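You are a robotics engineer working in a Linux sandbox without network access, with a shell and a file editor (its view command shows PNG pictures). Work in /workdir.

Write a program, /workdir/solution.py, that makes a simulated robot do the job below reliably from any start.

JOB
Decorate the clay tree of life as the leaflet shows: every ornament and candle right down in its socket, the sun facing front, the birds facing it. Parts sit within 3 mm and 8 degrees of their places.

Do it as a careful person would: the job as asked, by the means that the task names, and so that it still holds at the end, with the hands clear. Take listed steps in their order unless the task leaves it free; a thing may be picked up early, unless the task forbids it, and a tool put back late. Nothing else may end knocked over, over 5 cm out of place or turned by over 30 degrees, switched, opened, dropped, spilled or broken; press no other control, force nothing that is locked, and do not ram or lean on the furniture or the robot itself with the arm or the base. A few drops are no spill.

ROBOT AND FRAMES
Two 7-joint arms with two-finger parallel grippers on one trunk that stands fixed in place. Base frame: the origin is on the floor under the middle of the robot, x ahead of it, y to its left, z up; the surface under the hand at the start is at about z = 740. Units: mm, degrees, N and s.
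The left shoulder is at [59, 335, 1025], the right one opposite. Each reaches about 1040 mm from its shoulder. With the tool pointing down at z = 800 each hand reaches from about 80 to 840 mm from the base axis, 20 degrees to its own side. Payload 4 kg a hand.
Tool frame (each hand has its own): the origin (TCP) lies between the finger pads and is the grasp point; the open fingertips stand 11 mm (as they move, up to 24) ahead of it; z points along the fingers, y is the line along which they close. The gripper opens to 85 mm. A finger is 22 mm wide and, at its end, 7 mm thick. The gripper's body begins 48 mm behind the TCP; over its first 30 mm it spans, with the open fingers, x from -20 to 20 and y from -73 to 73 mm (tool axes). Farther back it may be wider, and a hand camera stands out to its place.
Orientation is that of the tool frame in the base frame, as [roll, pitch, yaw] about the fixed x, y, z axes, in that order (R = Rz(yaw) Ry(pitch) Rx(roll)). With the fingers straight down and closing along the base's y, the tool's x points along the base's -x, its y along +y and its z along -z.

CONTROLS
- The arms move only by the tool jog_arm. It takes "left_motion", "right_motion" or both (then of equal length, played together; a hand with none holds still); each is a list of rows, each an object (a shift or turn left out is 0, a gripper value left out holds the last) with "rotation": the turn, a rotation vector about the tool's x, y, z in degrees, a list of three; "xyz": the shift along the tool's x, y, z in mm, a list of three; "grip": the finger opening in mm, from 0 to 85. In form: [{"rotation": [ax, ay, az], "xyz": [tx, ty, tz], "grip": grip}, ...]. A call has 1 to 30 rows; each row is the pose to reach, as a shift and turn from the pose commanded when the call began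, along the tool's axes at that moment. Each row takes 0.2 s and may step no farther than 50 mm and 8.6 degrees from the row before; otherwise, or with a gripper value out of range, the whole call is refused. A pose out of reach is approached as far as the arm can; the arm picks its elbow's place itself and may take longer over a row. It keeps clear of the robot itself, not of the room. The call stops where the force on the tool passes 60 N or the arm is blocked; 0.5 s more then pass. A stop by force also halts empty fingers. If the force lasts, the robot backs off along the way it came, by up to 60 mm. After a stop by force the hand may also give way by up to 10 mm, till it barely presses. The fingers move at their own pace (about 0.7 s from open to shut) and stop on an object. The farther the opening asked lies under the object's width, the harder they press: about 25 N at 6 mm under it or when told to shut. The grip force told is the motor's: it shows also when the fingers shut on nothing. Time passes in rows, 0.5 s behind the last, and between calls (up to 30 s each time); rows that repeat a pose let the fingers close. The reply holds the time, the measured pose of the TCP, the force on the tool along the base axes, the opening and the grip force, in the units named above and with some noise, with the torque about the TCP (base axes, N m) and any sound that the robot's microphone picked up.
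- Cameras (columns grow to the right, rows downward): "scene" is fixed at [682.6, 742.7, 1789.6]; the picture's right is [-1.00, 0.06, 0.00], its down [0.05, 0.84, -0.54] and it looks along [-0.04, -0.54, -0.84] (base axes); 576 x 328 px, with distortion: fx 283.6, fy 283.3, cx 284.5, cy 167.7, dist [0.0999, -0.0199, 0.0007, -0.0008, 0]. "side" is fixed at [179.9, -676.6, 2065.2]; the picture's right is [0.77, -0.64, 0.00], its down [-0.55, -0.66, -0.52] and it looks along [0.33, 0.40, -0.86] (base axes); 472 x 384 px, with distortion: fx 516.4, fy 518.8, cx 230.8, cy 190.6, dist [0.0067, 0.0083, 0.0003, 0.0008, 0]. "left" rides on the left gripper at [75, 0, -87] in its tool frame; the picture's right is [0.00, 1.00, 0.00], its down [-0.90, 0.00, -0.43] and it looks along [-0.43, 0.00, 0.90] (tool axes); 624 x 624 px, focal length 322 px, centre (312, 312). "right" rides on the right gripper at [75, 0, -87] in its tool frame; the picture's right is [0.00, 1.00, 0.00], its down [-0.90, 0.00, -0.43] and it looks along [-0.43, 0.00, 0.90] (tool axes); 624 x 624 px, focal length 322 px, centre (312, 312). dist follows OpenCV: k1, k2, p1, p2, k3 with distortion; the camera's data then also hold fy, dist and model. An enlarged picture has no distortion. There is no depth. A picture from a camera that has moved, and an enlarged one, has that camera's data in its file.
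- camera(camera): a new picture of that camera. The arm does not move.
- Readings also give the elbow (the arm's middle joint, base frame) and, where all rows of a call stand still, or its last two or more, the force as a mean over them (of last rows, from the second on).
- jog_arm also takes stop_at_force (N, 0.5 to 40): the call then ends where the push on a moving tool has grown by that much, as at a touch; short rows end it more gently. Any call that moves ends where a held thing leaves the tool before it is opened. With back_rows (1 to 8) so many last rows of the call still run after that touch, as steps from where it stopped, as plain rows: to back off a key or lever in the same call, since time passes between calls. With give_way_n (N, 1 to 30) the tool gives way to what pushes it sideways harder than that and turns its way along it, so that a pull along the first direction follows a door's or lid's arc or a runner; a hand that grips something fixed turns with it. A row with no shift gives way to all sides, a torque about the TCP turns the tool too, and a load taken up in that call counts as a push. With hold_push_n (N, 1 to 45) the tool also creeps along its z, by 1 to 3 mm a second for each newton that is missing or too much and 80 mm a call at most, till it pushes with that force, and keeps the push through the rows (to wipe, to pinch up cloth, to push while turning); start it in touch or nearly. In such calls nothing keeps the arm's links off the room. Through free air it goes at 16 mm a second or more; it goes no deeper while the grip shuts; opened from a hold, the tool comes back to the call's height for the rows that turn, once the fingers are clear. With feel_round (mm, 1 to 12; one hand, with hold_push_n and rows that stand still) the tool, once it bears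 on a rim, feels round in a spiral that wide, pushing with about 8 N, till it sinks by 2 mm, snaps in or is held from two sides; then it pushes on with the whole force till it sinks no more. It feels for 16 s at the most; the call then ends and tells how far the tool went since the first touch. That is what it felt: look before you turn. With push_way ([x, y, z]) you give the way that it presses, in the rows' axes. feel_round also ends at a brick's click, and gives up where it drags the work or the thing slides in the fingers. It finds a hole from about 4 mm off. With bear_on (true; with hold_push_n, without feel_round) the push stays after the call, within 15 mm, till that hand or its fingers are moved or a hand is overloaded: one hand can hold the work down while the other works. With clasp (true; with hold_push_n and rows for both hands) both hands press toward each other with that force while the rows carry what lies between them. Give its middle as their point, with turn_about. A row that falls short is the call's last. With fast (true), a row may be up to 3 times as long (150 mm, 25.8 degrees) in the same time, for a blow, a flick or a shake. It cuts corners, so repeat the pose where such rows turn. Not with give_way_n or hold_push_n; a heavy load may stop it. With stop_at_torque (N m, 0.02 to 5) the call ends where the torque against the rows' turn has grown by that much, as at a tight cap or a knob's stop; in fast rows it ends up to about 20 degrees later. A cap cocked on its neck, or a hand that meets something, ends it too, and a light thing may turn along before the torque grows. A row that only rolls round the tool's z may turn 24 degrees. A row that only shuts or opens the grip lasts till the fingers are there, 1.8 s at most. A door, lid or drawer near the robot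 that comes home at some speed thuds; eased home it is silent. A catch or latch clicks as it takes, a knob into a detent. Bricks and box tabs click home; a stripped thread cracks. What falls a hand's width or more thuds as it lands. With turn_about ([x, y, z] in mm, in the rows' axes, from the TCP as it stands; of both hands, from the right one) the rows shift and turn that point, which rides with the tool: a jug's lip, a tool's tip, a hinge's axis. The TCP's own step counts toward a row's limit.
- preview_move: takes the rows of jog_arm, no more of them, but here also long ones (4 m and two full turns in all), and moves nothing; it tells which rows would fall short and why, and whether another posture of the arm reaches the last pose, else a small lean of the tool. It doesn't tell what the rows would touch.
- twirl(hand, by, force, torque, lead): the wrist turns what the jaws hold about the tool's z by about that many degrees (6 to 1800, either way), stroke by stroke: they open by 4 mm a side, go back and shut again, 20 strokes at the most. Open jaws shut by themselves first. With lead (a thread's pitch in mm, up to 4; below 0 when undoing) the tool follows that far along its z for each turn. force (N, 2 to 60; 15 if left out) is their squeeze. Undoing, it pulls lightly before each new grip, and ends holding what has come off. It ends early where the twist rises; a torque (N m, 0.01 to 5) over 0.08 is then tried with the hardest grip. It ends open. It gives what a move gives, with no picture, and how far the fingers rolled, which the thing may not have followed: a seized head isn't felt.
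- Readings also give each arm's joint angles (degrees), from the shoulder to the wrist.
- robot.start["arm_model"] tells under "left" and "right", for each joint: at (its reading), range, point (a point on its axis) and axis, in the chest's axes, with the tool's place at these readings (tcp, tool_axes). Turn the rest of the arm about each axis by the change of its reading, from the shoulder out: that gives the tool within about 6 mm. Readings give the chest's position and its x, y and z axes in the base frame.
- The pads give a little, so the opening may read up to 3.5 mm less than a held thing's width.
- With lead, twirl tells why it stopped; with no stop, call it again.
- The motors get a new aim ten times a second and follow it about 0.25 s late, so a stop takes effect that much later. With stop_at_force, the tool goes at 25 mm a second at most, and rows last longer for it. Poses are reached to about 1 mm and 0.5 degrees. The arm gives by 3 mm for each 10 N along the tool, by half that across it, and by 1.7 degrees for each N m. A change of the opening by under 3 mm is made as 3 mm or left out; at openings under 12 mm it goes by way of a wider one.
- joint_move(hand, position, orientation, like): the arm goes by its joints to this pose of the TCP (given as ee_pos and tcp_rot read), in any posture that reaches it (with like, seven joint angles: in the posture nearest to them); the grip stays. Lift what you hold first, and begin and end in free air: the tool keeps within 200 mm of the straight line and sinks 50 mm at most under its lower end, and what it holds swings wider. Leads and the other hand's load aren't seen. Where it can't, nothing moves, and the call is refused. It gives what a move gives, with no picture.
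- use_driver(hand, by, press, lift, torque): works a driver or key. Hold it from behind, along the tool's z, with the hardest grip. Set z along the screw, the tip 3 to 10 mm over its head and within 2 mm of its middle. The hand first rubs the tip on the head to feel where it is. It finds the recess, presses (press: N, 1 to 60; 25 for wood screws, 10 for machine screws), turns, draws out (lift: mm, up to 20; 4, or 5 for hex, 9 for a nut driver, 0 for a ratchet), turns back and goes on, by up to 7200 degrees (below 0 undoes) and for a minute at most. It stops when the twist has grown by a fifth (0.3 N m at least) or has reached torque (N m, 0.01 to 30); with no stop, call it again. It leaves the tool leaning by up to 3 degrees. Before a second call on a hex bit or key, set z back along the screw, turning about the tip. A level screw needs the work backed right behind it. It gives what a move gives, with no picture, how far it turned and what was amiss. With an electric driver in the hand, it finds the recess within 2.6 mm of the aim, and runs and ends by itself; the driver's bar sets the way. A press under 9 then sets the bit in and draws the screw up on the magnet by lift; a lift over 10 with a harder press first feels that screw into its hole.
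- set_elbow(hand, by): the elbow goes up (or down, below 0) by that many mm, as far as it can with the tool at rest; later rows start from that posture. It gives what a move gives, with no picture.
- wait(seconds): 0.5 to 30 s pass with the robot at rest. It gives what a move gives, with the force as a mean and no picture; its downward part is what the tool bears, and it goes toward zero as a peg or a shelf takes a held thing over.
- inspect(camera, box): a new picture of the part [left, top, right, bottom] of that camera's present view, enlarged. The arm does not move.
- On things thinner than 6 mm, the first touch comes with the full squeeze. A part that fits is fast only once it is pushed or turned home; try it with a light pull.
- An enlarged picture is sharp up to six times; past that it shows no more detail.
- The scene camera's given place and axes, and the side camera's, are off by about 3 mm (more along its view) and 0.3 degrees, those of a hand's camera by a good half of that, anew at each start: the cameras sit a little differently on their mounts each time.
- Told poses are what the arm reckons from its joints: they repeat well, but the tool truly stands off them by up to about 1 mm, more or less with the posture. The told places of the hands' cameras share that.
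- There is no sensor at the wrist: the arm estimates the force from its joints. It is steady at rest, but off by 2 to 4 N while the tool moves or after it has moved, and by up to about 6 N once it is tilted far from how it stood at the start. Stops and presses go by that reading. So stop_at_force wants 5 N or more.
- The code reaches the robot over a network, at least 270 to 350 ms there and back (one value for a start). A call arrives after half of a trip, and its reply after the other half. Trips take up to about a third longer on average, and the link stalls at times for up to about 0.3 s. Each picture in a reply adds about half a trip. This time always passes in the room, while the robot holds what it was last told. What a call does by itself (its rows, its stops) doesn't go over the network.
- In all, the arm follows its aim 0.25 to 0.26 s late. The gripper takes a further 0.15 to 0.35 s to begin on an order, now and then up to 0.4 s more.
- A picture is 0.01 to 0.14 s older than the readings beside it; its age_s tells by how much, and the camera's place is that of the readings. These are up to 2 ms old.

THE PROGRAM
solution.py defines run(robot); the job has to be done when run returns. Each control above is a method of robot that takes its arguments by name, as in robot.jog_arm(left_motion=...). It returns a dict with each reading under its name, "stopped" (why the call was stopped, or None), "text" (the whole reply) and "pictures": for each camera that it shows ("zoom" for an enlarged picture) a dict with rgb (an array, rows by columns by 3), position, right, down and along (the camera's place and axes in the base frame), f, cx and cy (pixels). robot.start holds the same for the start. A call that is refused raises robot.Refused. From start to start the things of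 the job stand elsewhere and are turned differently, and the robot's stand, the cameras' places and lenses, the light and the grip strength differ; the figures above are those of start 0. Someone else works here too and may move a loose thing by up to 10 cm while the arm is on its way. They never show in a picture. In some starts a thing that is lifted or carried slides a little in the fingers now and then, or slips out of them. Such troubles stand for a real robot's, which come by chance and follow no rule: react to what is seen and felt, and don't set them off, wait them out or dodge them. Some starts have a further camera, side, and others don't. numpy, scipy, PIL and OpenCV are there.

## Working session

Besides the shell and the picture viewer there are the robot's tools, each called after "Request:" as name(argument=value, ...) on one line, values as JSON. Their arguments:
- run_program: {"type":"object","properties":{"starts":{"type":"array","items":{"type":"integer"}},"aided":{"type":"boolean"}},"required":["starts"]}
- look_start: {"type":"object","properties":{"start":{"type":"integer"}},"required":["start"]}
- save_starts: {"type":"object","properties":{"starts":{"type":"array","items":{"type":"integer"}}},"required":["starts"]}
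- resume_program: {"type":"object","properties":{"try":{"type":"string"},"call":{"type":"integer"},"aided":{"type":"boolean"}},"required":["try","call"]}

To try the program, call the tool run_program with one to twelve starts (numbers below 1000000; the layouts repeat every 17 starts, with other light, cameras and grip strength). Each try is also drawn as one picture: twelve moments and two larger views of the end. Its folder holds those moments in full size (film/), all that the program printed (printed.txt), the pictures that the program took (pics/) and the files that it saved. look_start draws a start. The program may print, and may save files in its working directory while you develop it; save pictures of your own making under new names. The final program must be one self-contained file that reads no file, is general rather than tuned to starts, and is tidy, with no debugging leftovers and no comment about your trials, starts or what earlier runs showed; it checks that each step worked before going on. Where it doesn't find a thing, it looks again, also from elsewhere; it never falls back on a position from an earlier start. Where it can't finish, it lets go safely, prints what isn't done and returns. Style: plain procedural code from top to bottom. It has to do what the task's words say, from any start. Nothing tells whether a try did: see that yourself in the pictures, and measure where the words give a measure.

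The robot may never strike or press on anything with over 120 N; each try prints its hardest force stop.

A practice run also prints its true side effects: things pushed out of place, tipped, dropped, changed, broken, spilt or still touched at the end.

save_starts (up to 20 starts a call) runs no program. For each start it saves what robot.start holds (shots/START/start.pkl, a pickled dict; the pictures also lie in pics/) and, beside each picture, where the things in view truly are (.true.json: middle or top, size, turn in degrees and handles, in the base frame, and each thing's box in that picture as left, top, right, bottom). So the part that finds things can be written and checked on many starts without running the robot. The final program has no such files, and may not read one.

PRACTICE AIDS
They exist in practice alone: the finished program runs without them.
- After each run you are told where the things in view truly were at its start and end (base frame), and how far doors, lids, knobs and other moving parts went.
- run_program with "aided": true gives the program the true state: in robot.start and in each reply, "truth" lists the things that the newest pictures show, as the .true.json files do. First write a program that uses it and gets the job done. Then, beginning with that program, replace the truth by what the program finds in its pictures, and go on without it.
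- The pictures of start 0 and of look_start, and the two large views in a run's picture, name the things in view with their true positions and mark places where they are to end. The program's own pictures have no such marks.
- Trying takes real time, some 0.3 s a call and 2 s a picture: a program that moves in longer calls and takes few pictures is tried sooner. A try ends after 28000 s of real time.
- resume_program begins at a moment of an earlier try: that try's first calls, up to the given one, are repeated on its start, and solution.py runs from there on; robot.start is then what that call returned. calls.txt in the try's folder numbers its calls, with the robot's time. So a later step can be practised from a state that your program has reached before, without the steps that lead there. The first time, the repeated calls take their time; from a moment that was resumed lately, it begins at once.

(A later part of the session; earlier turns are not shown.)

```bash
cd /workdir && ls && wc -l dev/p*.py && cat dev/build.sh && cat dev/p1.py
```

```text
dev
dev_bak1
dev_bak2
dev_bak3
log.txt
pics
runs
shots
solution.py
start0
  177 dev/p1.py
  516 dev/p2.py
  346 dev/p3.py
  509 dev/p4.py
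 1548 total
cd /workdir; cat dev/p[0-9].py > solution.py; [ "$1" = final ] || cat dev/foot.py >> solution.py; python3 -c "import solution"
"""Decorates the clay tree of life, row by row, as its leaflet shows.

Lengths are in mm and angles in degrees. A pose is a 4 x 4 matrix. A part's frame has its
origin at the tip of its peg and z along the peg; the tree's frame has its origin under the
middle of its foot, x along the rows and y toward its back.
"""
from itertools import product

import cv2
import numpy as np
from scipy import ndimage, optimize
from scipy.spatial.transform import Rotation

TABLE = 740.0
RACK_HEIGHT = 22.0
RACK_SIDE = 180.0
PEG = 16.0
CHAMFER = 2.4


# ---------------------------------------------------------------- poses

def shift(x=0.0, y=0.0, z=0.0):
    pose = np.eye(4)
    pose[:3, 3] = x, y, z
    return pose


def turn(axis, degrees):
    i, j = {"x": (1, 2), "y": (2, 0), "z": (0, 1)}[axis]
    c, s = np.cos(np.radians(degrees)), np.sin(np.radians(degrees))
    pose = np.eye(4)
    pose[i, i], pose[i, j], pose[j, i], pose[j, j] = c, -s, s, c
    return pose


def inverse(pose):
    back = np.eye(4)
    back[:3, :3] = pose[:3, :3].T
    back[:3, 3] = -pose[:3, :3].T @ pose[:3, 3]
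    return back


def carry(pose, points):
    return np.asarray(points, float) @ pose[:3, :3].T + pose[:3, 3]


def wrap(degrees, period=360.0):
    return (degrees + period / 2) % period - period / 2


def yaw_of(pose):
    return np.degrees(np.arctan2(pose[1, 0], pose[0, 0]))


def lean_of(pose):
    return np.degrees(np.arccos(np.clip(pose[2, 2], -1, 1)))


# ---------------------------------------------------------------- shapes
# A shape is a list of convex pieces, each a colour and its corner points.

def lathe(profile, sides=20):
    a = np.arange(sides) * 2 * np.pi / sides
    return np.vstack([np.c_[r * np.cos(a), r * np.sin(a), np.full(sides, z)] for r, z in profile])


def egg(half_axes, sides=16):
    a = np.linspace(0, np.pi, sides // 2 + 3)
    return lathe(zip(np.sin(a), np.cos(a)), sides) * half_axes


def block(low, high):
    return np.array([(x, y, z) for x in (low[0], high[0]) for y in (low[1], high[1]) for z in (low[2], high[2])], float)


def slab(outline, half):
    return np.array([(x, y, z) for x, z in outline for y in (-half, half)], float)


def stalk(colour):
    return [("peg", lathe([(2, 0), (3, 1.2), (3, PEG)])),
            (colour, lathe([(7.5, PEG), (7.5, 18.2), (5, 21.5)])),
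            (colour, lathe([(5, 21.5), (5, 24.5)]))]


def flower_shape(colour, heart):
    profile = ((6.1, 23.5), (12.6, 26.5), (16.1, 30.0), (18.8, 34.0), (19.4, 38.0), (18.4, 42.1))
    petal = np.vstack([lathe([(0.36 * r, z)], 14) + (0, 0.64 * r, 0) for r, z in profile])
    return (stalk("green") + [(colour, carry(turn("z", a), petal)) for a in range(0, 360, 60)]
            + [(heart, lathe([(6.1, 39.3), (5.3, 42.4), (3, 44.6), (0, 45.4)]))])


def apple_shape():
    a = np.radians(np.linspace(-66, 66, 9))
    return stalk("green") + [("red", lathe(zip(14.5 * np.cos(a), 35.4 + 13.5 * np.sin(a)), 24))]


def leaf_shape():
    edge = ((5, 23), (9.3, 27.5), (11.5, 33), (12, 38), (10.9, 43.5), (8, 49.5), (4.3, 55.5), (0.5, 61))
    rim = [(s * x, z) for x, z in edge for s in (-1, 1)]
    face = [(np.sign(x) * max(abs(x) - 1.5, 0), min(z, 59.5)) for x, z in rim]
    return stalk("green") + [("green", np.vstack([slab(rim, 2.0), slab(face, 3.5)]))]


def sun_shape():
    triangle = slab([(21.6 * np.cos(a), 21.6 * np.sin(a)) for a in np.radians([90, 210, 330])], 3.5)
    dome = lathe([(13.6, 3.5), (9, 5.8), (4, 6.3)])
    return (stalk("green") + [("orange", carry(shift(z=43) @ turn("y", a), triangle)) for a in (0, 30, 60, 90)]
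            + [("yellow", carry(shift(z=43) @ turn("x", a), dome)) for a in (-90, 90)])


def bird_shape():
    body = shift(-0.2, 0, 33.4) @ turn("y", -15)
    return (stalk("white")
            + [("white", carry(body, egg((18.8, 10.4, 9.9)))),
               ("white", egg((7.4, 7.4, 7.4)) + (13.2, 0, 46.2)),
               ("orange", carry(shift(20, 0, 46.3) @ turn("y", 90), lathe([(2.7, 0), (0.2, 7.4)], 8))),
               ("blue", slab([(-17.9, 33.4), (-13.1, 38.1), (-22.1, 48.8), (-28.1, 43)], 2.9))]
            + [("blue", egg((8.4, 3.2, 4.6)) + (-3.6, y, 34.5)) for y in (-8.4, 8.4)])


SHAPES = {"yellow flower": flower_shape("yellow", "red"),
          "pink flower": flower_shape("pink", "yellow"),
          "blue flower": flower_shape("blue", "yellow"),
          "apple": apple_shape(), "leaf": leaf_shape(), "sun": sun_shape(), "bird": bird_shape(),
          "candle": [("wax", lathe([(6, 0), (7, 1.2), (7, 60), (5.5, 63), (2.2, 66)]))]}


# The leaflet's steps in their order: the front, the middle and the back row. Each entry is
# the part, the socket's mouth in the tree's frame, and the part's turn there.
STEPS = [[(kind, (side * x, y, z), 180.0 if kind == "bird" and side > 0 else 0.0)
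          for kind, x, z in row for side in ((-1, 1) if x else (1,))]
         for y, row in ((-65, (("apple", 32, 70), ("yellow flower", 94, 65), ("leaf", 154, 60))),
                        (-10, (("blue flower", 34, 125), ("pink flower", 100, 115), ("leaf", 166, 100))),
                        (45, (("sun", 0, 185), ("bird", 68, 170), ("candle", 136, 150))))]
SOCKETS = [socket for step in STEPS for socket in step]


def socket_shape(kind, mouth):
    radius, bore, height = (12.5, 7.2, 22.3) if kind == "candle" else (9.5, 3.2, 18.2)
    return [("white", lathe([(radius, -height), (radius, -0.75), (radius - 0.75, 0)], 24) + mouth),
            ("hole", lathe([(bore, -1.25)]) + mouth)]


def branch(mouth):
    """Points along the middle of the branch that ends under this socket."""
    x, y, z = mouth
    root = (0, 45, z - 45 - 0.22 * abs(x)) if y > -30 else (0, 0, 14)
    t = np.linspace(0, 1, 16)[:, None]
    return (1 - t) ** 2 * root + 2 * t * (1 - t) * (x, y, root[2]) + t ** 2 * (x, y, z - 22)


def fingertip(opening):
    """How far the fingertips stand ahead of the TCP; the fingers swing on links."""
    return np.sqrt(57.15 ** 2 - (opening / 2 - 5.6) ** 2) - 32.55


def finger_boxes(opening):
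    """One finger with its links in the tool's frame, as boxes: low corner, high corner, rounding."""
    tip, y = fingertip(opening), opening / 2
    knuckle, elbow = np.array([y + 25, tip - 50]), np.array([min(57 + 0.12 * opening, 63), -64 - 0.28 * opening])
    links = [(7.5, point) for point in np.linspace(knuckle, elbow, 6)] + [(3, elbow - (12, 10))]
    links += [(13, point) for point in np.linspace((y + 9, tip - 46), (13, -77), 5)[:3]]
    return [((-7.5, y + 1, tip - 37), (7.5, y + 6, tip - 1), 1.0),
            ((-10, y + 1, tip - 37), (10, y + 6, tip - 4), 1.0),
            ((-7.5, y + 7, tip - 42), (7.5, y + 14, tip - 6.5), 0.0),
            ((-11, y + 3, tip - 54), (11, y + 23, tip - 45), 3.0)] + [((-x, *point), (x, *point), 7.0) for x, point in links]


def pad_shape(opening):
    tip, a = fingertip(opening), np.radians(np.linspace(0, 90, 5))
    outline = [(s * x, z) for x, z in zip(6 + 5 * np.cos(a), tip - 5 + 5 * np.sin(a)) for s in (-1, 1)]
    pad = slab(outline + [(-11, tip - 37.5), (11, tip - 37.5)], 3.5)
    return [("dark", pad + (0, s * (opening / 2 + 3.5), 0)) for s in (-1, 1)]
```

```bash
cd /workdir && cat dev/p2.py
```

```text
# ---------------------------------------------------------------- pictures

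# Each colour is a stroke in the plane of log(red / green) and log(blue / green), taken
# against the table's grey: its two ends and its width.
COLOURS = {"red": ((0.95, -0.03), (1.6, -0.25), 0.15), "pink": ((0.45, 0.28), (1.0, 0.55), 0.15),
           "blue": ((-0.2, 0.4), (-0.55, 0.75), 0.17), "green": ((-0.4, -0.4), (-0.8, -0.7), 0.2),
           "yellow": ((0.22, -0.8), (0.28, -2.2), 0.14), "orange": ((0.55, -0.6), (0.8, -1.4), 0.12),
           "clay": ((0.45, -0.28), (0.8, -0.6), 0.1), "wood": ((0.15, -0.25), (0.3, -0.47), 0.06),
           "wax": ((0.03, -0.16), (0.21, -0.4), 0.035), "pale wax": ((0.04, -0.18), (0.09, -0.25), 0.03),
           "peg": ((0.22, -0.28), (0.38, -0.55), 0.09),
           "grey": ((-0.02, 0.02), (0.02, -0.02), 0.035),
           "white": ((-0.02, 0.02), (0.08, -0.1), 0.07), "print": ((0.22, -0.14), (0.8, -0.55), 0.08)}


def project(pic, points):
    local = carry(inverse(pic["pose"]), points)
    return pic["f"] * local[..., :2] / np.maximum(local[..., 2:], 1.0) + pic["centre"]


def depth(pic, points):
    return (points - pic["pose"][:3, 3]) @ pic["pose"][:3, 2]


def at_height(pic, pixels, z):
    """Where the rays through these pixels meet the level z."""
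    flat = (np.asarray(pixels, float) - pic["centre"]) / pic["f"]
    ray = flat @ pic["pose"][:3, :2].T + pic["pose"][:3, 2]
    return pic["pose"][:3, 3] + ray * (z - pic["pose"][2, 3]) / np.minimum(ray[..., 2:], -1e-3)


def sample(image, pixels):
    """The image at these pixels (rows by columns by 2), and 0 outside it."""
    return cv2.remap(image, pixels.astype(np.float32), None, cv2.INTER_LINEAR)


def paint(image, pixels, value):
    hull = cv2.convexHull(np.clip(pixels, -4000, 4000).astype(np.float32))
    cv2.fillConvexPoly(image, np.round(hull * 8).astype(np.int32), value, shift=3)


def told(shot):
    """The camera's pose as the robot tells it."""
    pose = shift(*shot["position"])
    pose[:3, :3] = Rotation.from_matrix(np.c_[shot["right"], shot["down"], shot["along"]]).as_matrix()
    return pose


def make_picture(shot, hand, tool, opening, offset, grey):
    """A hand camera's picture, with the camera's corrected pose and a mask of the free view."""
    pose = shift(*(tool[:3, :3] @ offset)) @ told(shot)
    pic = {"rgb": np.asarray(shot["rgb"], np.float32), "pose": pose, "f": shot["f"], "hand": hand,
           "centre": np.array([shot["cx"], shot["cy"]]) - 0.5, "tool": tool, "opening": opening,
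           "grey": grey, "maps": {}, "blinds": []}
    free = np.ones(pic["rgb"].shape[:2], np.float32)
    for low, high, rounding in finger_boxes(opening):
        for side in (-1, 1):
            box = block(np.subtract(low, rounding + 0.6), np.add(high, rounding + 0.6)) * (1, side, 1)
            paint(free, project(pic, carry(tool, box)), 0)
    free[max(int(pic["centre"][1] + 0.64 * pic["f"]), 0):] = 0
    pic["free"] = free
    return pic


def table_grey(pics):
    """The table's colour in these pictures, as the two log ratios."""
    found = []
    for pic in pics:
        rgb = pic["rgb"][(pic["free"] > 0) & (pic["rgb"].min(2) > 80)][::7]
        ratios = np.log((rgb[:, [0, 2]] + 4) / (rgb[:, [1]] + 4))
        found.append(ratios[np.abs(ratios - (0.05, -0.07)).max(1) < 0.16])
    return np.median(np.vstack(found), 0)


def likeness(pic, colour):
    """For each pixel, how well it matches the colour, from 0 to 1."""
    maps = pic["maps"]
    if not maps:
        soft = cv2.GaussianBlur(pic["rgb"], (0, 0), 0.7) + 4
        maps["ratios"] = np.log(soft[..., [0, 2]] / soft[..., [1]]) - np.float32(pic["grey"])
        maps["light"] = soft.max(2)
    if colour not in maps:
        if colour == "dark":
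            like = np.clip((110 - maps["light"]) / 40, 0, 1)
        elif colour == "hole":
            like = np.clip((0.8 - maps["light"] / cv2.blur(maps["light"], (161, 161))) / 0.3, 0, 1)
        else:
            a, b, width = (np.float32(v) for v in COLOURS[colour])
            along = np.clip((maps["ratios"] - a) @ (b - a) / ((b - a) @ (b - a)), 0, 1)
            off = ((maps["ratios"] - a - along[..., None] * (b - a)) ** 2).sum(2) / width ** 2
            floor = 60 if colour in ("white", "wax", "pale wax", "wood", "print") else 20
            like = np.clip((maps["light"] - floor) / 25, 0, 1) / (1 + (off / 2) ** 2)
        maps[colour] = np.uint8(255 * like + 0.5)
    return maps[colour] * np.float32(1 / 255)


def in_view(pic, point, border=8):
    u, v = project(pic, point)
    rows, columns = pic["free"].shape
    return (depth(pic, point) > 50 and border < u < columns - border and border < v < rows - border
            and pic["free"][int(v), int(u)] > 0)


def blinded(pic, pieces):
    """The picture without the places where these pieces hide an outline or blend with it."""
    return dict(pic, blinds=pic["blinds"] + [(None, points) for _, points in pieces])


def outline(pic, pieces):
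    """Points on the visible outline of placed pieces: place, pixel, outward normal and colour."""
    everything = pieces + pic["blinds"]
    pixels = [project(pic, points) for _, points in everything]
    depths = [depth(pic, points.mean(0)) for _, points in everything]
    labels = np.zeros(pic["free"].shape, np.float32)
    for i in np.argsort(depths)[::-1]:
        if depths[i] > 40:
            paint(labels, pixels[i], float(i + 1))
    names = np.array([""] + [colour or "blind" for colour, _ in everything])
    found = []
    for i, (colour, points) in enumerate(pieces):
        if depths[i] < 40:
            continue
        ring = cv2.convexHull(pixels[i].astype(np.float32), returnPoints=False)[:, 0]
        ring = np.r_[ring, ring[0]]
        sides = np.diff(pixels[i][ring], axis=0)
        lengths = np.linalg.norm(sides, axis=1) + 1e-9
        ends = np.cumsum(lengths)
        marks = np.arange(0.5, ends[-1], max(2.5, ends[-1] / 80, pic["f"] / depths[i]))
        k = np.searchsorted(ends, marks)
        back = ((ends[k] - marks) / lengths[k])[:, None]
        place = points[ring[k + 1]] * (1 - back) + points[ring[k]] * back
        found.append(np.c_[place, np.c_[sides[k, 1], -sides[k, 0]] / lengths[k, None], np.full(len(k), i + 1)])
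    found = np.vstack(found + [np.zeros((0, 6))])
    place, normal, own = found[:, :3], found[:, 3:5], found[:, 5].astype(int)
    pixel = project(pic, place)
    size = np.array(labels.shape[::-1]) - 1
    inner, outer = (np.clip(np.round(pixel + d * normal), 0, size).astype(int).T[::-1] for d in (-1.2, 2.5))
    keep = ((pixel > 4) & (pixel < size - 4)).all(1) & (labels[tuple(inner)] == own)
    beyond = labels[tuple(outer)].astype(int)
    keep &= (names[beyond] != names[own]) & (names[beyond] != "blind")
    between = np.abs(carry(inverse(pic["tool"]), place)[:, 1]) < pic["opening"] / 2 - 1
    keep &= between | (names[own] == "dark") | ((pic["free"][tuple(inner)] > 0) & (pic["free"][tuple(outer)] > 0))
    return place[keep], pixel[keep], normal[keep], names[own][keep]


def find_edges(pic, pieces, reach):
    """Looks across the outline, up to reach, for the picture's edges.

    Gives for each point its place, the direction across, the gap to the edge, the edge's
    quality from 0 to 1 and the size of a pixel there.
    """
    place, pixel, normal, colours = outline(pic, pieces)
    if not len(place):
        return np.zeros((0, 9))
    grain = depth(pic, place) / pic["f"]
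    span = max(reach / np.median(grain), 2.0)
    step = max(span / 12, 0.5)
    side = max(2, int(round(2 / step)))
    ticks = np.arange(-int(span / step) - side, int(span / step) + side + 1) * step
    line = pixel[:, None] + normal[:, None] * ticks[:, None]
    rgb = np.sqrt(sample(pic["rgb"], line))
    like = np.zeros(line.shape[:2], np.float32)
    for colour in set(colours):
        like[colours == colour] = sample(likeness(pic, colour), line[colours == colour])
    slope = np.linalg.norm(ndimage.gaussian_filter1d(rgb, max(0.7 / step, 0.7), axis=1, order=1), axis=2)[:, side:-side]
    contrast = np.linalg.norm(rgb[:, 2 * side:] - rgb[:, :-2 * side], axis=2)
    inside, outside = like[:, :-2 * side], like[:, 2 * side:]
    plain = np.isin(colours, ("white", "wax", "peg"))[:, None]
    quality = np.minimum(contrast / 1.2, 1) * inside * (1 - np.where(plain, 0.4, 0.8) * outside)
    ticks = ticks[side:-side]
    best = (quality * np.sqrt(slope) * np.exp(-0.5 * (ticks / span) ** 2)).argmax(1)
    near = np.abs(ticks - ticks[best, None]) <= max(1.5, step)
    weight = slope ** 2 * near + 1e-12
    gap = (weight @ ticks) / weight.sum(1) * grain
    axes, flat = pic["pose"][:3, :3], (pixel - pic["centre"]) / pic["f"]
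    across = normal @ axes[:, :2].T - (normal * flat).sum(1)[:, None] * axes[:, 2]
    return np.c_[place, across, gap, quality[np.arange(len(best)), best], grain]


def placed(shape, pose):
    return [(colour, carry(pose, points)) for colour, points in shape]


def fit(pics, shape, pose, loose, reaches, axes=np.eye(3), pivot=None):
    """Moves a shape onto the edges in the pictures; gives its pose and the share of its outline found.

    loose tells how far it is free to shift along and to turn about the axes, at the pivot.
    """
    if pivot is None:
        pivot = np.mean([points.mean(0) for _, points in shape], 0)
    stiff, total, support = 1 / np.square(loose, dtype=float), np.zeros(6), 0.0
    for reach in reaches:
        edges = np.vstack([find_edges(pic, placed(shape, pose), reach) for pic in pics] + [np.zeros((0, 9))])
        if len(edges) < 8:
            return pose, 0.0
        middle = carry(pose, pivot)
        across, gap, quality, grain = edges[:, 3:6], edges[:, 6], edges[:, 7], edges[:, 8]
        slopes = np.c_[across @ axes, np.radians(np.cross(edges[:, :3] - middle, across)) @ axes]
        noise = np.hypot(0.15, 0.5 * grain)
        trust = quality / noise ** 2 * min(1.0, 60 / len(edges))
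        change = np.zeros(6)
        for scale in (reach, reach / 2, reach / 3, reach / 4):
            weight = trust / (1 + ((gap - slopes @ change) / np.maximum(scale, 2 * noise)) ** 2) ** 2
            change = np.linalg.solve(slopes.T * weight @ slopes + np.diag(stiff), slopes.T @ (weight * gap) - stiff * total)
        total += change
        spin = np.eye(4)
        spin[:3, :3] = Rotation.from_rotvec(axes @ change[3:], degrees=True).as_matrix()
        pose = shift(*(middle + axes @ change[:3])) @ spin @ shift(*-middle) @ pose
        support = np.mean((np.abs(gap - slopes @ change) < 0.45 + grain) & (quality > 0.2))
    return pose, support


def scan(pics, marks, around, spans, steps):
    """The upright pose on a grid of x, y and yaw at which marks best meet their colours, and its score.

    marks is a list of points, colour and weight.
    """
    grid = np.stack(np.meshgrid(*(c + np.arange(-s, s + d / 2, d) for c, s, d in zip(around, spans, steps))), -1).reshape(-1, 3)
    c, s = np.cos(np.radians(grid[:, 2:])), np.sin(np.radians(grid[:, 2:]))
    score = np.zeros(len(grid))
    for points, colour, weight in marks:
        x, y, z = np.asarray(points, float).T
        places = np.float32(np.stack([grid[:, :1] + c * x - s * y, grid[:, 1:2] + s * x + c * y, TABLE + z + 0 * c], -1))
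        hits, views = np.zeros((2,) + places.shape[:2])
        for pic in pics:
            blur = 0.3 * steps[0] * pic["f"] / max(pic["pose"][2, 3] - TABLE, 100)
            both = cv2.GaussianBlur(np.dstack([likeness(pic, colour) * pic["free"], pic["free"]]), (0, 0), blur)
            seen = sample(both, project(pic, places))
            hits += seen[..., 0]
            views += seen[..., 1]
        score += weight * (hits / (views + 0.3)).mean(1)
    return grid[score.argmax()], score.max()


def upright(x, y, yaw, z=TABLE):
    return shift(x, y, z) @ turn("z", yaw)


def plan_view(pics, colour, z):
    """The colour's likeness at the level z over the work area, in cells of 3 mm, and the cells' places."""
    x, y = np.meshgrid(np.arange(240, 1020, 3.0), np.arange(-720, 760, 3.0))
    places = np.dstack([x, y, np.full_like(x, z)])
    hits, views = np.zeros((2,) + x.shape)
    for pic in pics:
        pixels = project(pic, places)
        hits += sample(likeness(pic, colour) * pic["free"], pixels)
        views += sample(pic["free"], pixels)
    return hits / (views + 0.1), places


# ---------------------------------------------------------------- finding the things

FOOT = lathe([(1, 0), (1, 8), (0.85, 13), (0.3, 22)], 48) * (110, 80, 1)
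RACK_HOLES = [(x, y, RACK_HEIGHT) for x in (-69, 0, 69) for y in (-69, 0, 69)]
RACK = [("wood", block((-RACK_SIDE / 2, -RACK_SIDE / 2, RACK_HEIGHT - 0.5), (RACK_SIDE / 2, RACK_SIDE / 2, RACK_HEIGHT)))]
LEAFLET_SIZE = (426.0, 305.0)
LEAFLET_LEAN = turn("y", 30)


def seat(tree, index):
    """The pose of the part that belongs in this socket."""
    kind, mouth, yaw = SOCKETS[index]
    return tree @ shift(*mouth) @ shift(z=-sink(kind)) @ turn("z", yaw)


def sink(kind):
    """How deep a part goes into its hole."""
    return 18.5 if kind == "candle" else PEG


def showing(kind, sunk):
    """A part's shape without what is hidden when it stands in a hole."""
    if not sunk:
        return SHAPES[kind]
    return [(colour, np.maximum(points, (-99, -99, sink(kind)))) for colour, points in SHAPES[kind] if colour != "peg"]


def tree_shape(filled):
    return [piece for i, (kind, mouth, _) in enumerate(SOCKETS) for piece in socket_shape(kind, mouth)[:1 if i in filled else 2]]


def worn(tree, filled):
    """The pieces of the parts that sit in the tree."""
    return [piece for i in filled for piece in placed(showing(SOCKETS[i][0], True), seat(tree, i))]


def find_tree(pics, filled):
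    """The tree's pose, by its clay and then by its sockets, and the share of their outlines found."""
    clay, places = plan_view(pics, "clay", TABLE + 14)
    middle = places.reshape(-1, 3)[cv2.blur(clay, (45, 45)).argmax()]
    boughs = np.vstack([branch(mouth)[5:13:3] for _, mouth, _ in SOCKETS])
    rim = lathe([(1, 8)], 24)
    marks = [(boughs, "clay", 1.0), (rim * (100, 70, 1), "clay", 0.5), (rim * (120, 90, 1), "clay", -0.5)]
    rough, _ = scan(pics, marks, (*middle[:2], 0), (32, 32, 180), (8, 8, 5))
    fits = []
    for half_turn in (0, 180):
        tree = upright(*scan(pics, marks, rough + (0, 0, half_turn), (12, 12, 6), (3, 3, 1))[0])
        views = [blinded(pic, worn(tree, filled)) for pic in pics]
        fits.append(fit(views, tree_shape(filled), tree, (20, 20, 1, 0.1, 0.1, 8), (7, 5, 3, 2, 1.5)))
    return max(fits, key=lambda result: result[1])


def find_table(pics):
    """The outline of the grey top on which the work stands."""
    grey, places = plan_view(pics, "grey", TABLE)
    mask = cv2.morphologyEx(np.uint8(grey > 0.5), cv2.MORPH_OPEN, np.ones((7, 7), np.uint8))
    _, labels, stats, _ = cv2.connectedComponentsWithStats(mask)
    large = np.flatnonzero(stats[1:, 4] > 0.2 * stats[1:, 4].max()) + 1
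    return cv2.convexHull(np.float32(places[np.isin(labels, large)][:, :2]))


def on_table(table, point):
    """How far the point is inside the table's outline."""
    return cv2.pointPolygonTest(table, (float(point[0]), float(point[1])), True)


def find_racks(pics):
    wood, places = plan_view(pics, "wood", TABLE + RACK_HEIGHT)
    mask = cv2.morphologyEx(np.uint8(wood > 0.45), cv2.MORPH_OPEN, np.ones((5, 5), np.uint8))
    racks = []
    for contour in cv2.findContours(mask, cv2.RETR_EXTERNAL, cv2.CHAIN_APPROX_NONE)[0]:
        (x, y), sides, yaw = cv2.minAreaRect(np.float32(places[contour[:, 0, 1], contour[:, 0, 0], :2]))
        if np.abs(np.subtract(sides, RACK_SIDE)).max() < 35:
            racks.append(fit(pics, RACK, upright(x, y, yaw), (20, 20, 0.1, 0.01, 0.01, 10), (12, 6, 3, 2))[0])
    return racks


def hole_shape(wide):
    return [("hole", lathe([(7.5 if wide else 3.4, 0)]))]


def find_holes(pics, racks, parts):
    """The racks' holes, empty or not, each as its place and whether it is a candle's wide one."""
    holes = [(carry(part["pose"], (0, 0, sink(part["kind"]))), part["kind"] == "candle")
             for part in parts if part["sunk"] and part["pose"][2, 3] < TABLE + RACK_HEIGHT]
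    for place in (carry(rack, hole) for rack in racks for hole in RACK_HOLES):
        near = sorted((pic for pic in pics if in_view(pic, place)), key=lambda pic: np.linalg.norm(pic["pose"][:3, 3] - place))[:2]
        for wide in (True, False):
            if all(np.linalg.norm(place - other) > 20 for other, _ in holes):
                pose, support = fit(near, hole_shape(wide), shift(*place), (3, 3, 0.01, 0.01, 0.01, 0.01), (4, 3, 2))
                holes += [(pose[:3, 3], wide)] if support > 0.6 else []
    return holes


def find_leaflet(pics):
    """The leaflet's pose, by the six drawings on it."""
    drawings = ((-2, 36, 10), (-137, 58, 32), (135, 167, 11), (134, 24, 10), (-2, 165, 10), (-137, 164, 10))
    ink = [(0, y + a, z + b * (half - 7)) for y, z, half in drawings for a in (-24, 0, 24) for b in (-1, 1)]
    paper = [(0, y + a, z - half - 7) for y, z, half in drawings for a in (-35, 0, 35)] + [(0, y, 104) for y in (-170, -137, -104)]
    marks = [(carry(LEAFLET_LEAN, ink), "print", 1.0), (carry(LEAFLET_LEAN, paper), "print", -0.5),
             (carry(LEAFLET_LEAN, paper), "white", 0.3)]
    guess, _ = scan(pics, marks, (840, 0, 0), (208, 544, 24), (16, 32, 6))
    guess, _ = scan(pics, marks, guess, (20, 32, 6), (5, 8, 1.5))
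    guess, score = scan(pics, marks, guess, (6, 9, 2), (2, 3, 0.5))
    return upright(*guess), score


# For each part: the colour that gives it away, the middle of its head, its symmetry
# about the peg, and the ways it can lie, as its lean and its roll about the peg.
LOOKS = {"yellow flower": ("yellow", (0, 0, 36), 60, ((65, 0), (174, 0))),
         "pink flower": ("pink", (0, 0, 36), 60, ((65, 0), (174, 0))),
         "blue flower": ("blue", (0, 0, 36), 60, ((65, 0), (174, 0))),
         "apple": ("red", (0, 0, 35.4), 0, ((73, 0), (178, 0))),
         "leaf": ("green", (0, 0, 38), 180, ((96, 90),)),
         "sun": ("orange", (0, 0, 43), 180, ((94, 90),)),
         "bird": ("blue", (-3, 0, 35), 360, ((84, 90), (84, 270))),
         "candle": ("pale wax", (0, 0, 50), 0, ((90, 0),))}


def corners(kind):
    return np.vstack([points for _, points in SHAPES[kind]])


def lowered(kind, pose, level):
    """The pose shifted so that the part's head is over the origin and it touches this level."""
    x, y, _ = carry(pose, LOOKS[kind][1])
    return shift(-x, -y, level - carry(pose, corners(kind))[:, 2].min()) @ pose


def resting(kind, lean, roll, level):
    return lowered(kind, turn("y", lean) @ turn("z", roll), level)


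def stances(kind):
    """The ways a part may be met: its pose over the origin, the yaws to try, and what bears it."""
    _, _, symmetry, lying = LOOKS[kind]
    yaws = np.arange(0, max(symmetry, 1), 15)
    found = [(resting(kind, 0, 0, TABLE + RACK_HEIGHT - sink(kind)), yaws, "hole")]
    for bearer, level in (("table", TABLE), ("rack", TABLE + RACK_HEIGHT)):
        found += [(resting(kind, 0, 0, level), yaws, bearer)]
        found += [(resting(kind, lean, roll, level), np.arange(0, 360, 20), bearer) for lean, roll in lying]
    return found


def bearers(racks, point):
    """What may bear a part whose head is over this point."""
    for rack in racks:
        local = carry(inverse(rack), point)[:2]
        if np.linalg.norm(np.array(RACK_HOLES)[:, :2] - local, axis=1).min() < 9:
            return ("hole", "rack")
        if np.abs(local).max() < RACK_SIDE / 2 + 5:
            return ("rack",) if np.abs(local).max() < RACK_SIDE / 2 - 5 else ("rack", "table")
    return ("table",)


def match(pic, kind, pose, sunk, slack, patches):
    """How well the part's colours match the picture within slack of this pose: score and best pose."""
    colour, head = LOOKS[kind][:2]
    middle = carry(pose, head)
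    scale, at = depth(pic, middle) / pic["f"], project(pic, middle)
    pieces = placed(showing(kind, sunk), pose)
    shades = sorted({c for c, _ in pieces})
    labels = np.zeros((97, 97), np.uint8)
    for shade, points in sorted(pieces, key=lambda piece: -depth(pic, piece[1].mean(0))):
        paint(labels, (project(pic, points) - at) * scale + 48, shades.index(shade) + 1)
    key = (round(at[0]), round(at[1]), round(scale, 2))
    if key not in patches:
        ticks = np.arange(-48 - slack, 49 + slack) / scale
        window = np.dstack(np.meshgrid(at[0] + ticks, at[1] + ticks))
        free = sample(pic["free"], window)
        patches[key] = {c: sample(likeness(pic, c), window) * free + 0.4 * (1 - free) for c, _ in SHAPES[kind]}
    halo = np.float32(cv2.dilate(labels, np.ones((11, 11), np.uint8)) > 0) * (labels == 0)
    total, area = 0.0, 1e-6
    for i, shade in enumerate(shades):
        weight = {"white": 0.3, "peg": 0.5}.get(shade, 1.0)
        stencil = np.float32(labels == i + 1) * weight
        area += stencil.sum()
        total = total + cv2.matchTemplate(patches[key][shade], stencil - 0.7 * halo * (shade in colour), cv2.TM_CCORR)
    row, column = np.unravel_index(total.argmax(), total.shape)
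    moved = at_height(pic, at + (np.array([column, row]) - slack) / scale, middle[2]) - middle
    return total.max() / area, shift(*moved) @ pose


def blobs(pic, kind, table):
    """The pixels at which patches of the part's colour lie, the largest first."""
    mask = np.uint8(likeness(pic, LOOKS[kind][0]) * pic["free"] > 0.5)
    mask = cv2.morphologyEx(mask, cv2.MORPH_OPEN, np.ones((3, 3), np.uint8))
    _, _, stats, middles = cv2.connectedComponentsWithStats(mask)
    found = []
    for box, pixel in zip(stats[1:], middles[1:]):
        place = at_height(pic, pixel, TABLE + 30)
        area = box[4] * (depth(pic, place) / pic["f"]) ** 2
        if on_table(table, place) > -25 and (40 if kind in ("bird", "candle") else 110) < area < 3500:
            found.append((area, pixel))
    return [pixel for _, pixel in sorted(found, key=lambda blob: -blob[0])]


def settle(pics, kind, pose, sunk, close=False):
    """Fits a part to the pictures that show it, and rates the result; a close picture tells its height, too."""
    head = LOOKS[kind][1]
    pics = sorted((pic for pic in pics if in_view(pic, carry(pose, head))), key=lambda pic: depth(pic, carry(pose, head)))[:4]
    if lean_of(pose) < 12:
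        height, turns = 0.2, (0.5, 0.5, 15 if LOOKS[kind][2] else 0.01)
    else:
        height, turns = 2 if len(pics) > 1 else 0.5, (0.7, 3, 15)
    loose, reaches = (10, 10, 1.5 if close else height, *turns), (5, 3, 2, 1.5) + (1, 0.8) * close
    along = turn("z", np.degrees(np.arctan2(pose[1, 2], pose[0, 2])))[:3, :3]
    pose, support = fit(pics, showing(kind, sunk), pose, loose, reaches, axes=along, pivot=head)
    scores = sorted(match(pic, kind, pose, sunk, 1, {})[0] for pic in pics)[-2:]
    return {"kind": kind, "pose": pose, "sunk": sunk, "support": support, "score": (np.mean(scores or [0]) + support) / 2}


def identify(pics, pic, kind, pixel, racks):
    """The best reading of the patch at this pixel as such a part, or None."""
    readings, patches, head = [], {}, LOOKS[kind][1]
    for pose, yaws, bearer in stances(kind):
        x, y, _ = at_height(pic, pixel, carry(pose, head)[2])
        score, pose = max((match(pic, kind, upright(x, y, yaw, 0) @ pose, bearer == "hole", 14, patches) for yaw in yaws),
                          key=lambda reading: reading[0])
        if bearer in bearers(racks, carry(pose, head)):
            readings.append((score, pose, bearer == "hole"))
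    least = max([0.35] + [score - 0.15 for score, _, _ in readings])
    parts = [settle(pics, kind, pose, sunk) for score, pose, sunk in readings if score >= least]
    return max(parts, key=lambda part: part["score"] + 0.06 * part["sunk"] + 0.03 * (lean_of(part["pose"]) < 12), default=None)


def head_of(part):
    return carry(part["pose"], LOOKS[part["kind"]][1])


def on_leaflet(pic, pixel, leaflet):
    sheet = carry(leaflet @ LEAFLET_LEAN, block((0, -LEAFLET_SIZE[0] / 2, 18), (0, LEAFLET_SIZE[0] / 2, LEAFLET_SIZE[1])))
    return cv2.pointPolygonTest(cv2.convexHull(np.float32(project(pic, sheet))), tuple(map(float, pixel)), False) > 0


def find_parts(world, pics, kinds):
    """The loose parts of these kinds that the pictures show, the surest first."""
    tree, table, racks, leaflet = (world[name] for name in ("tree", "table", "racks", "leaflet"))
    found = []
    sockets = [(carry(tree, np.add(mouth, (0, 0, up))), 22) for _, mouth, _ in SOCKETS for up in (-10, 22)]
    for kind in kinds:
        for pic in pics:
            for pixel in blobs(pic, kind, table):
                taken = sockets + [(head_of(part), 24 if part["kind"] in (kind, "bird") else 12)
                                   for part in found if part["score"] > 0.7]
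                if any(np.linalg.norm(project(pic, point) - pixel) * depth(pic, point) / pic["f"] < radius
                       for point, radius in taken) or (leaflet is not None and on_leaflet(pic, pixel, leaflet)):
                    continue
                found += filter(None, [identify(pics, pic, kind, pixel, racks)])
    parts = []
    for part in sorted(found, key=lambda part: -part["score"]):
        if (part["score"] > 0.5 and on_table(table, head_of(part)) > 3
                and all(np.linalg.norm(head_of(part) - head_of(other)) > 20 for other in parts)):
            parts.append(part)
    return parts


def camera_offset(pics):
    """How far the camera truly sits from its told place, in the tool's frame, by the fingers in its pictures."""
    shifts = []
    for pic in pics:
        pose, support = fit([pic], pad_shape(pic["opening"]), pic["tool"], (5, 5, 5, 0.01, 0.01, 0.01), (5, 3, 2, 1, 0.6))
        if support > 0.3:
            shifts.append(-(inverse(pic["tool"]) @ pose)[:3, 3])
    return np.median(shifts, 0) if shifts else np.zeros(3)
```

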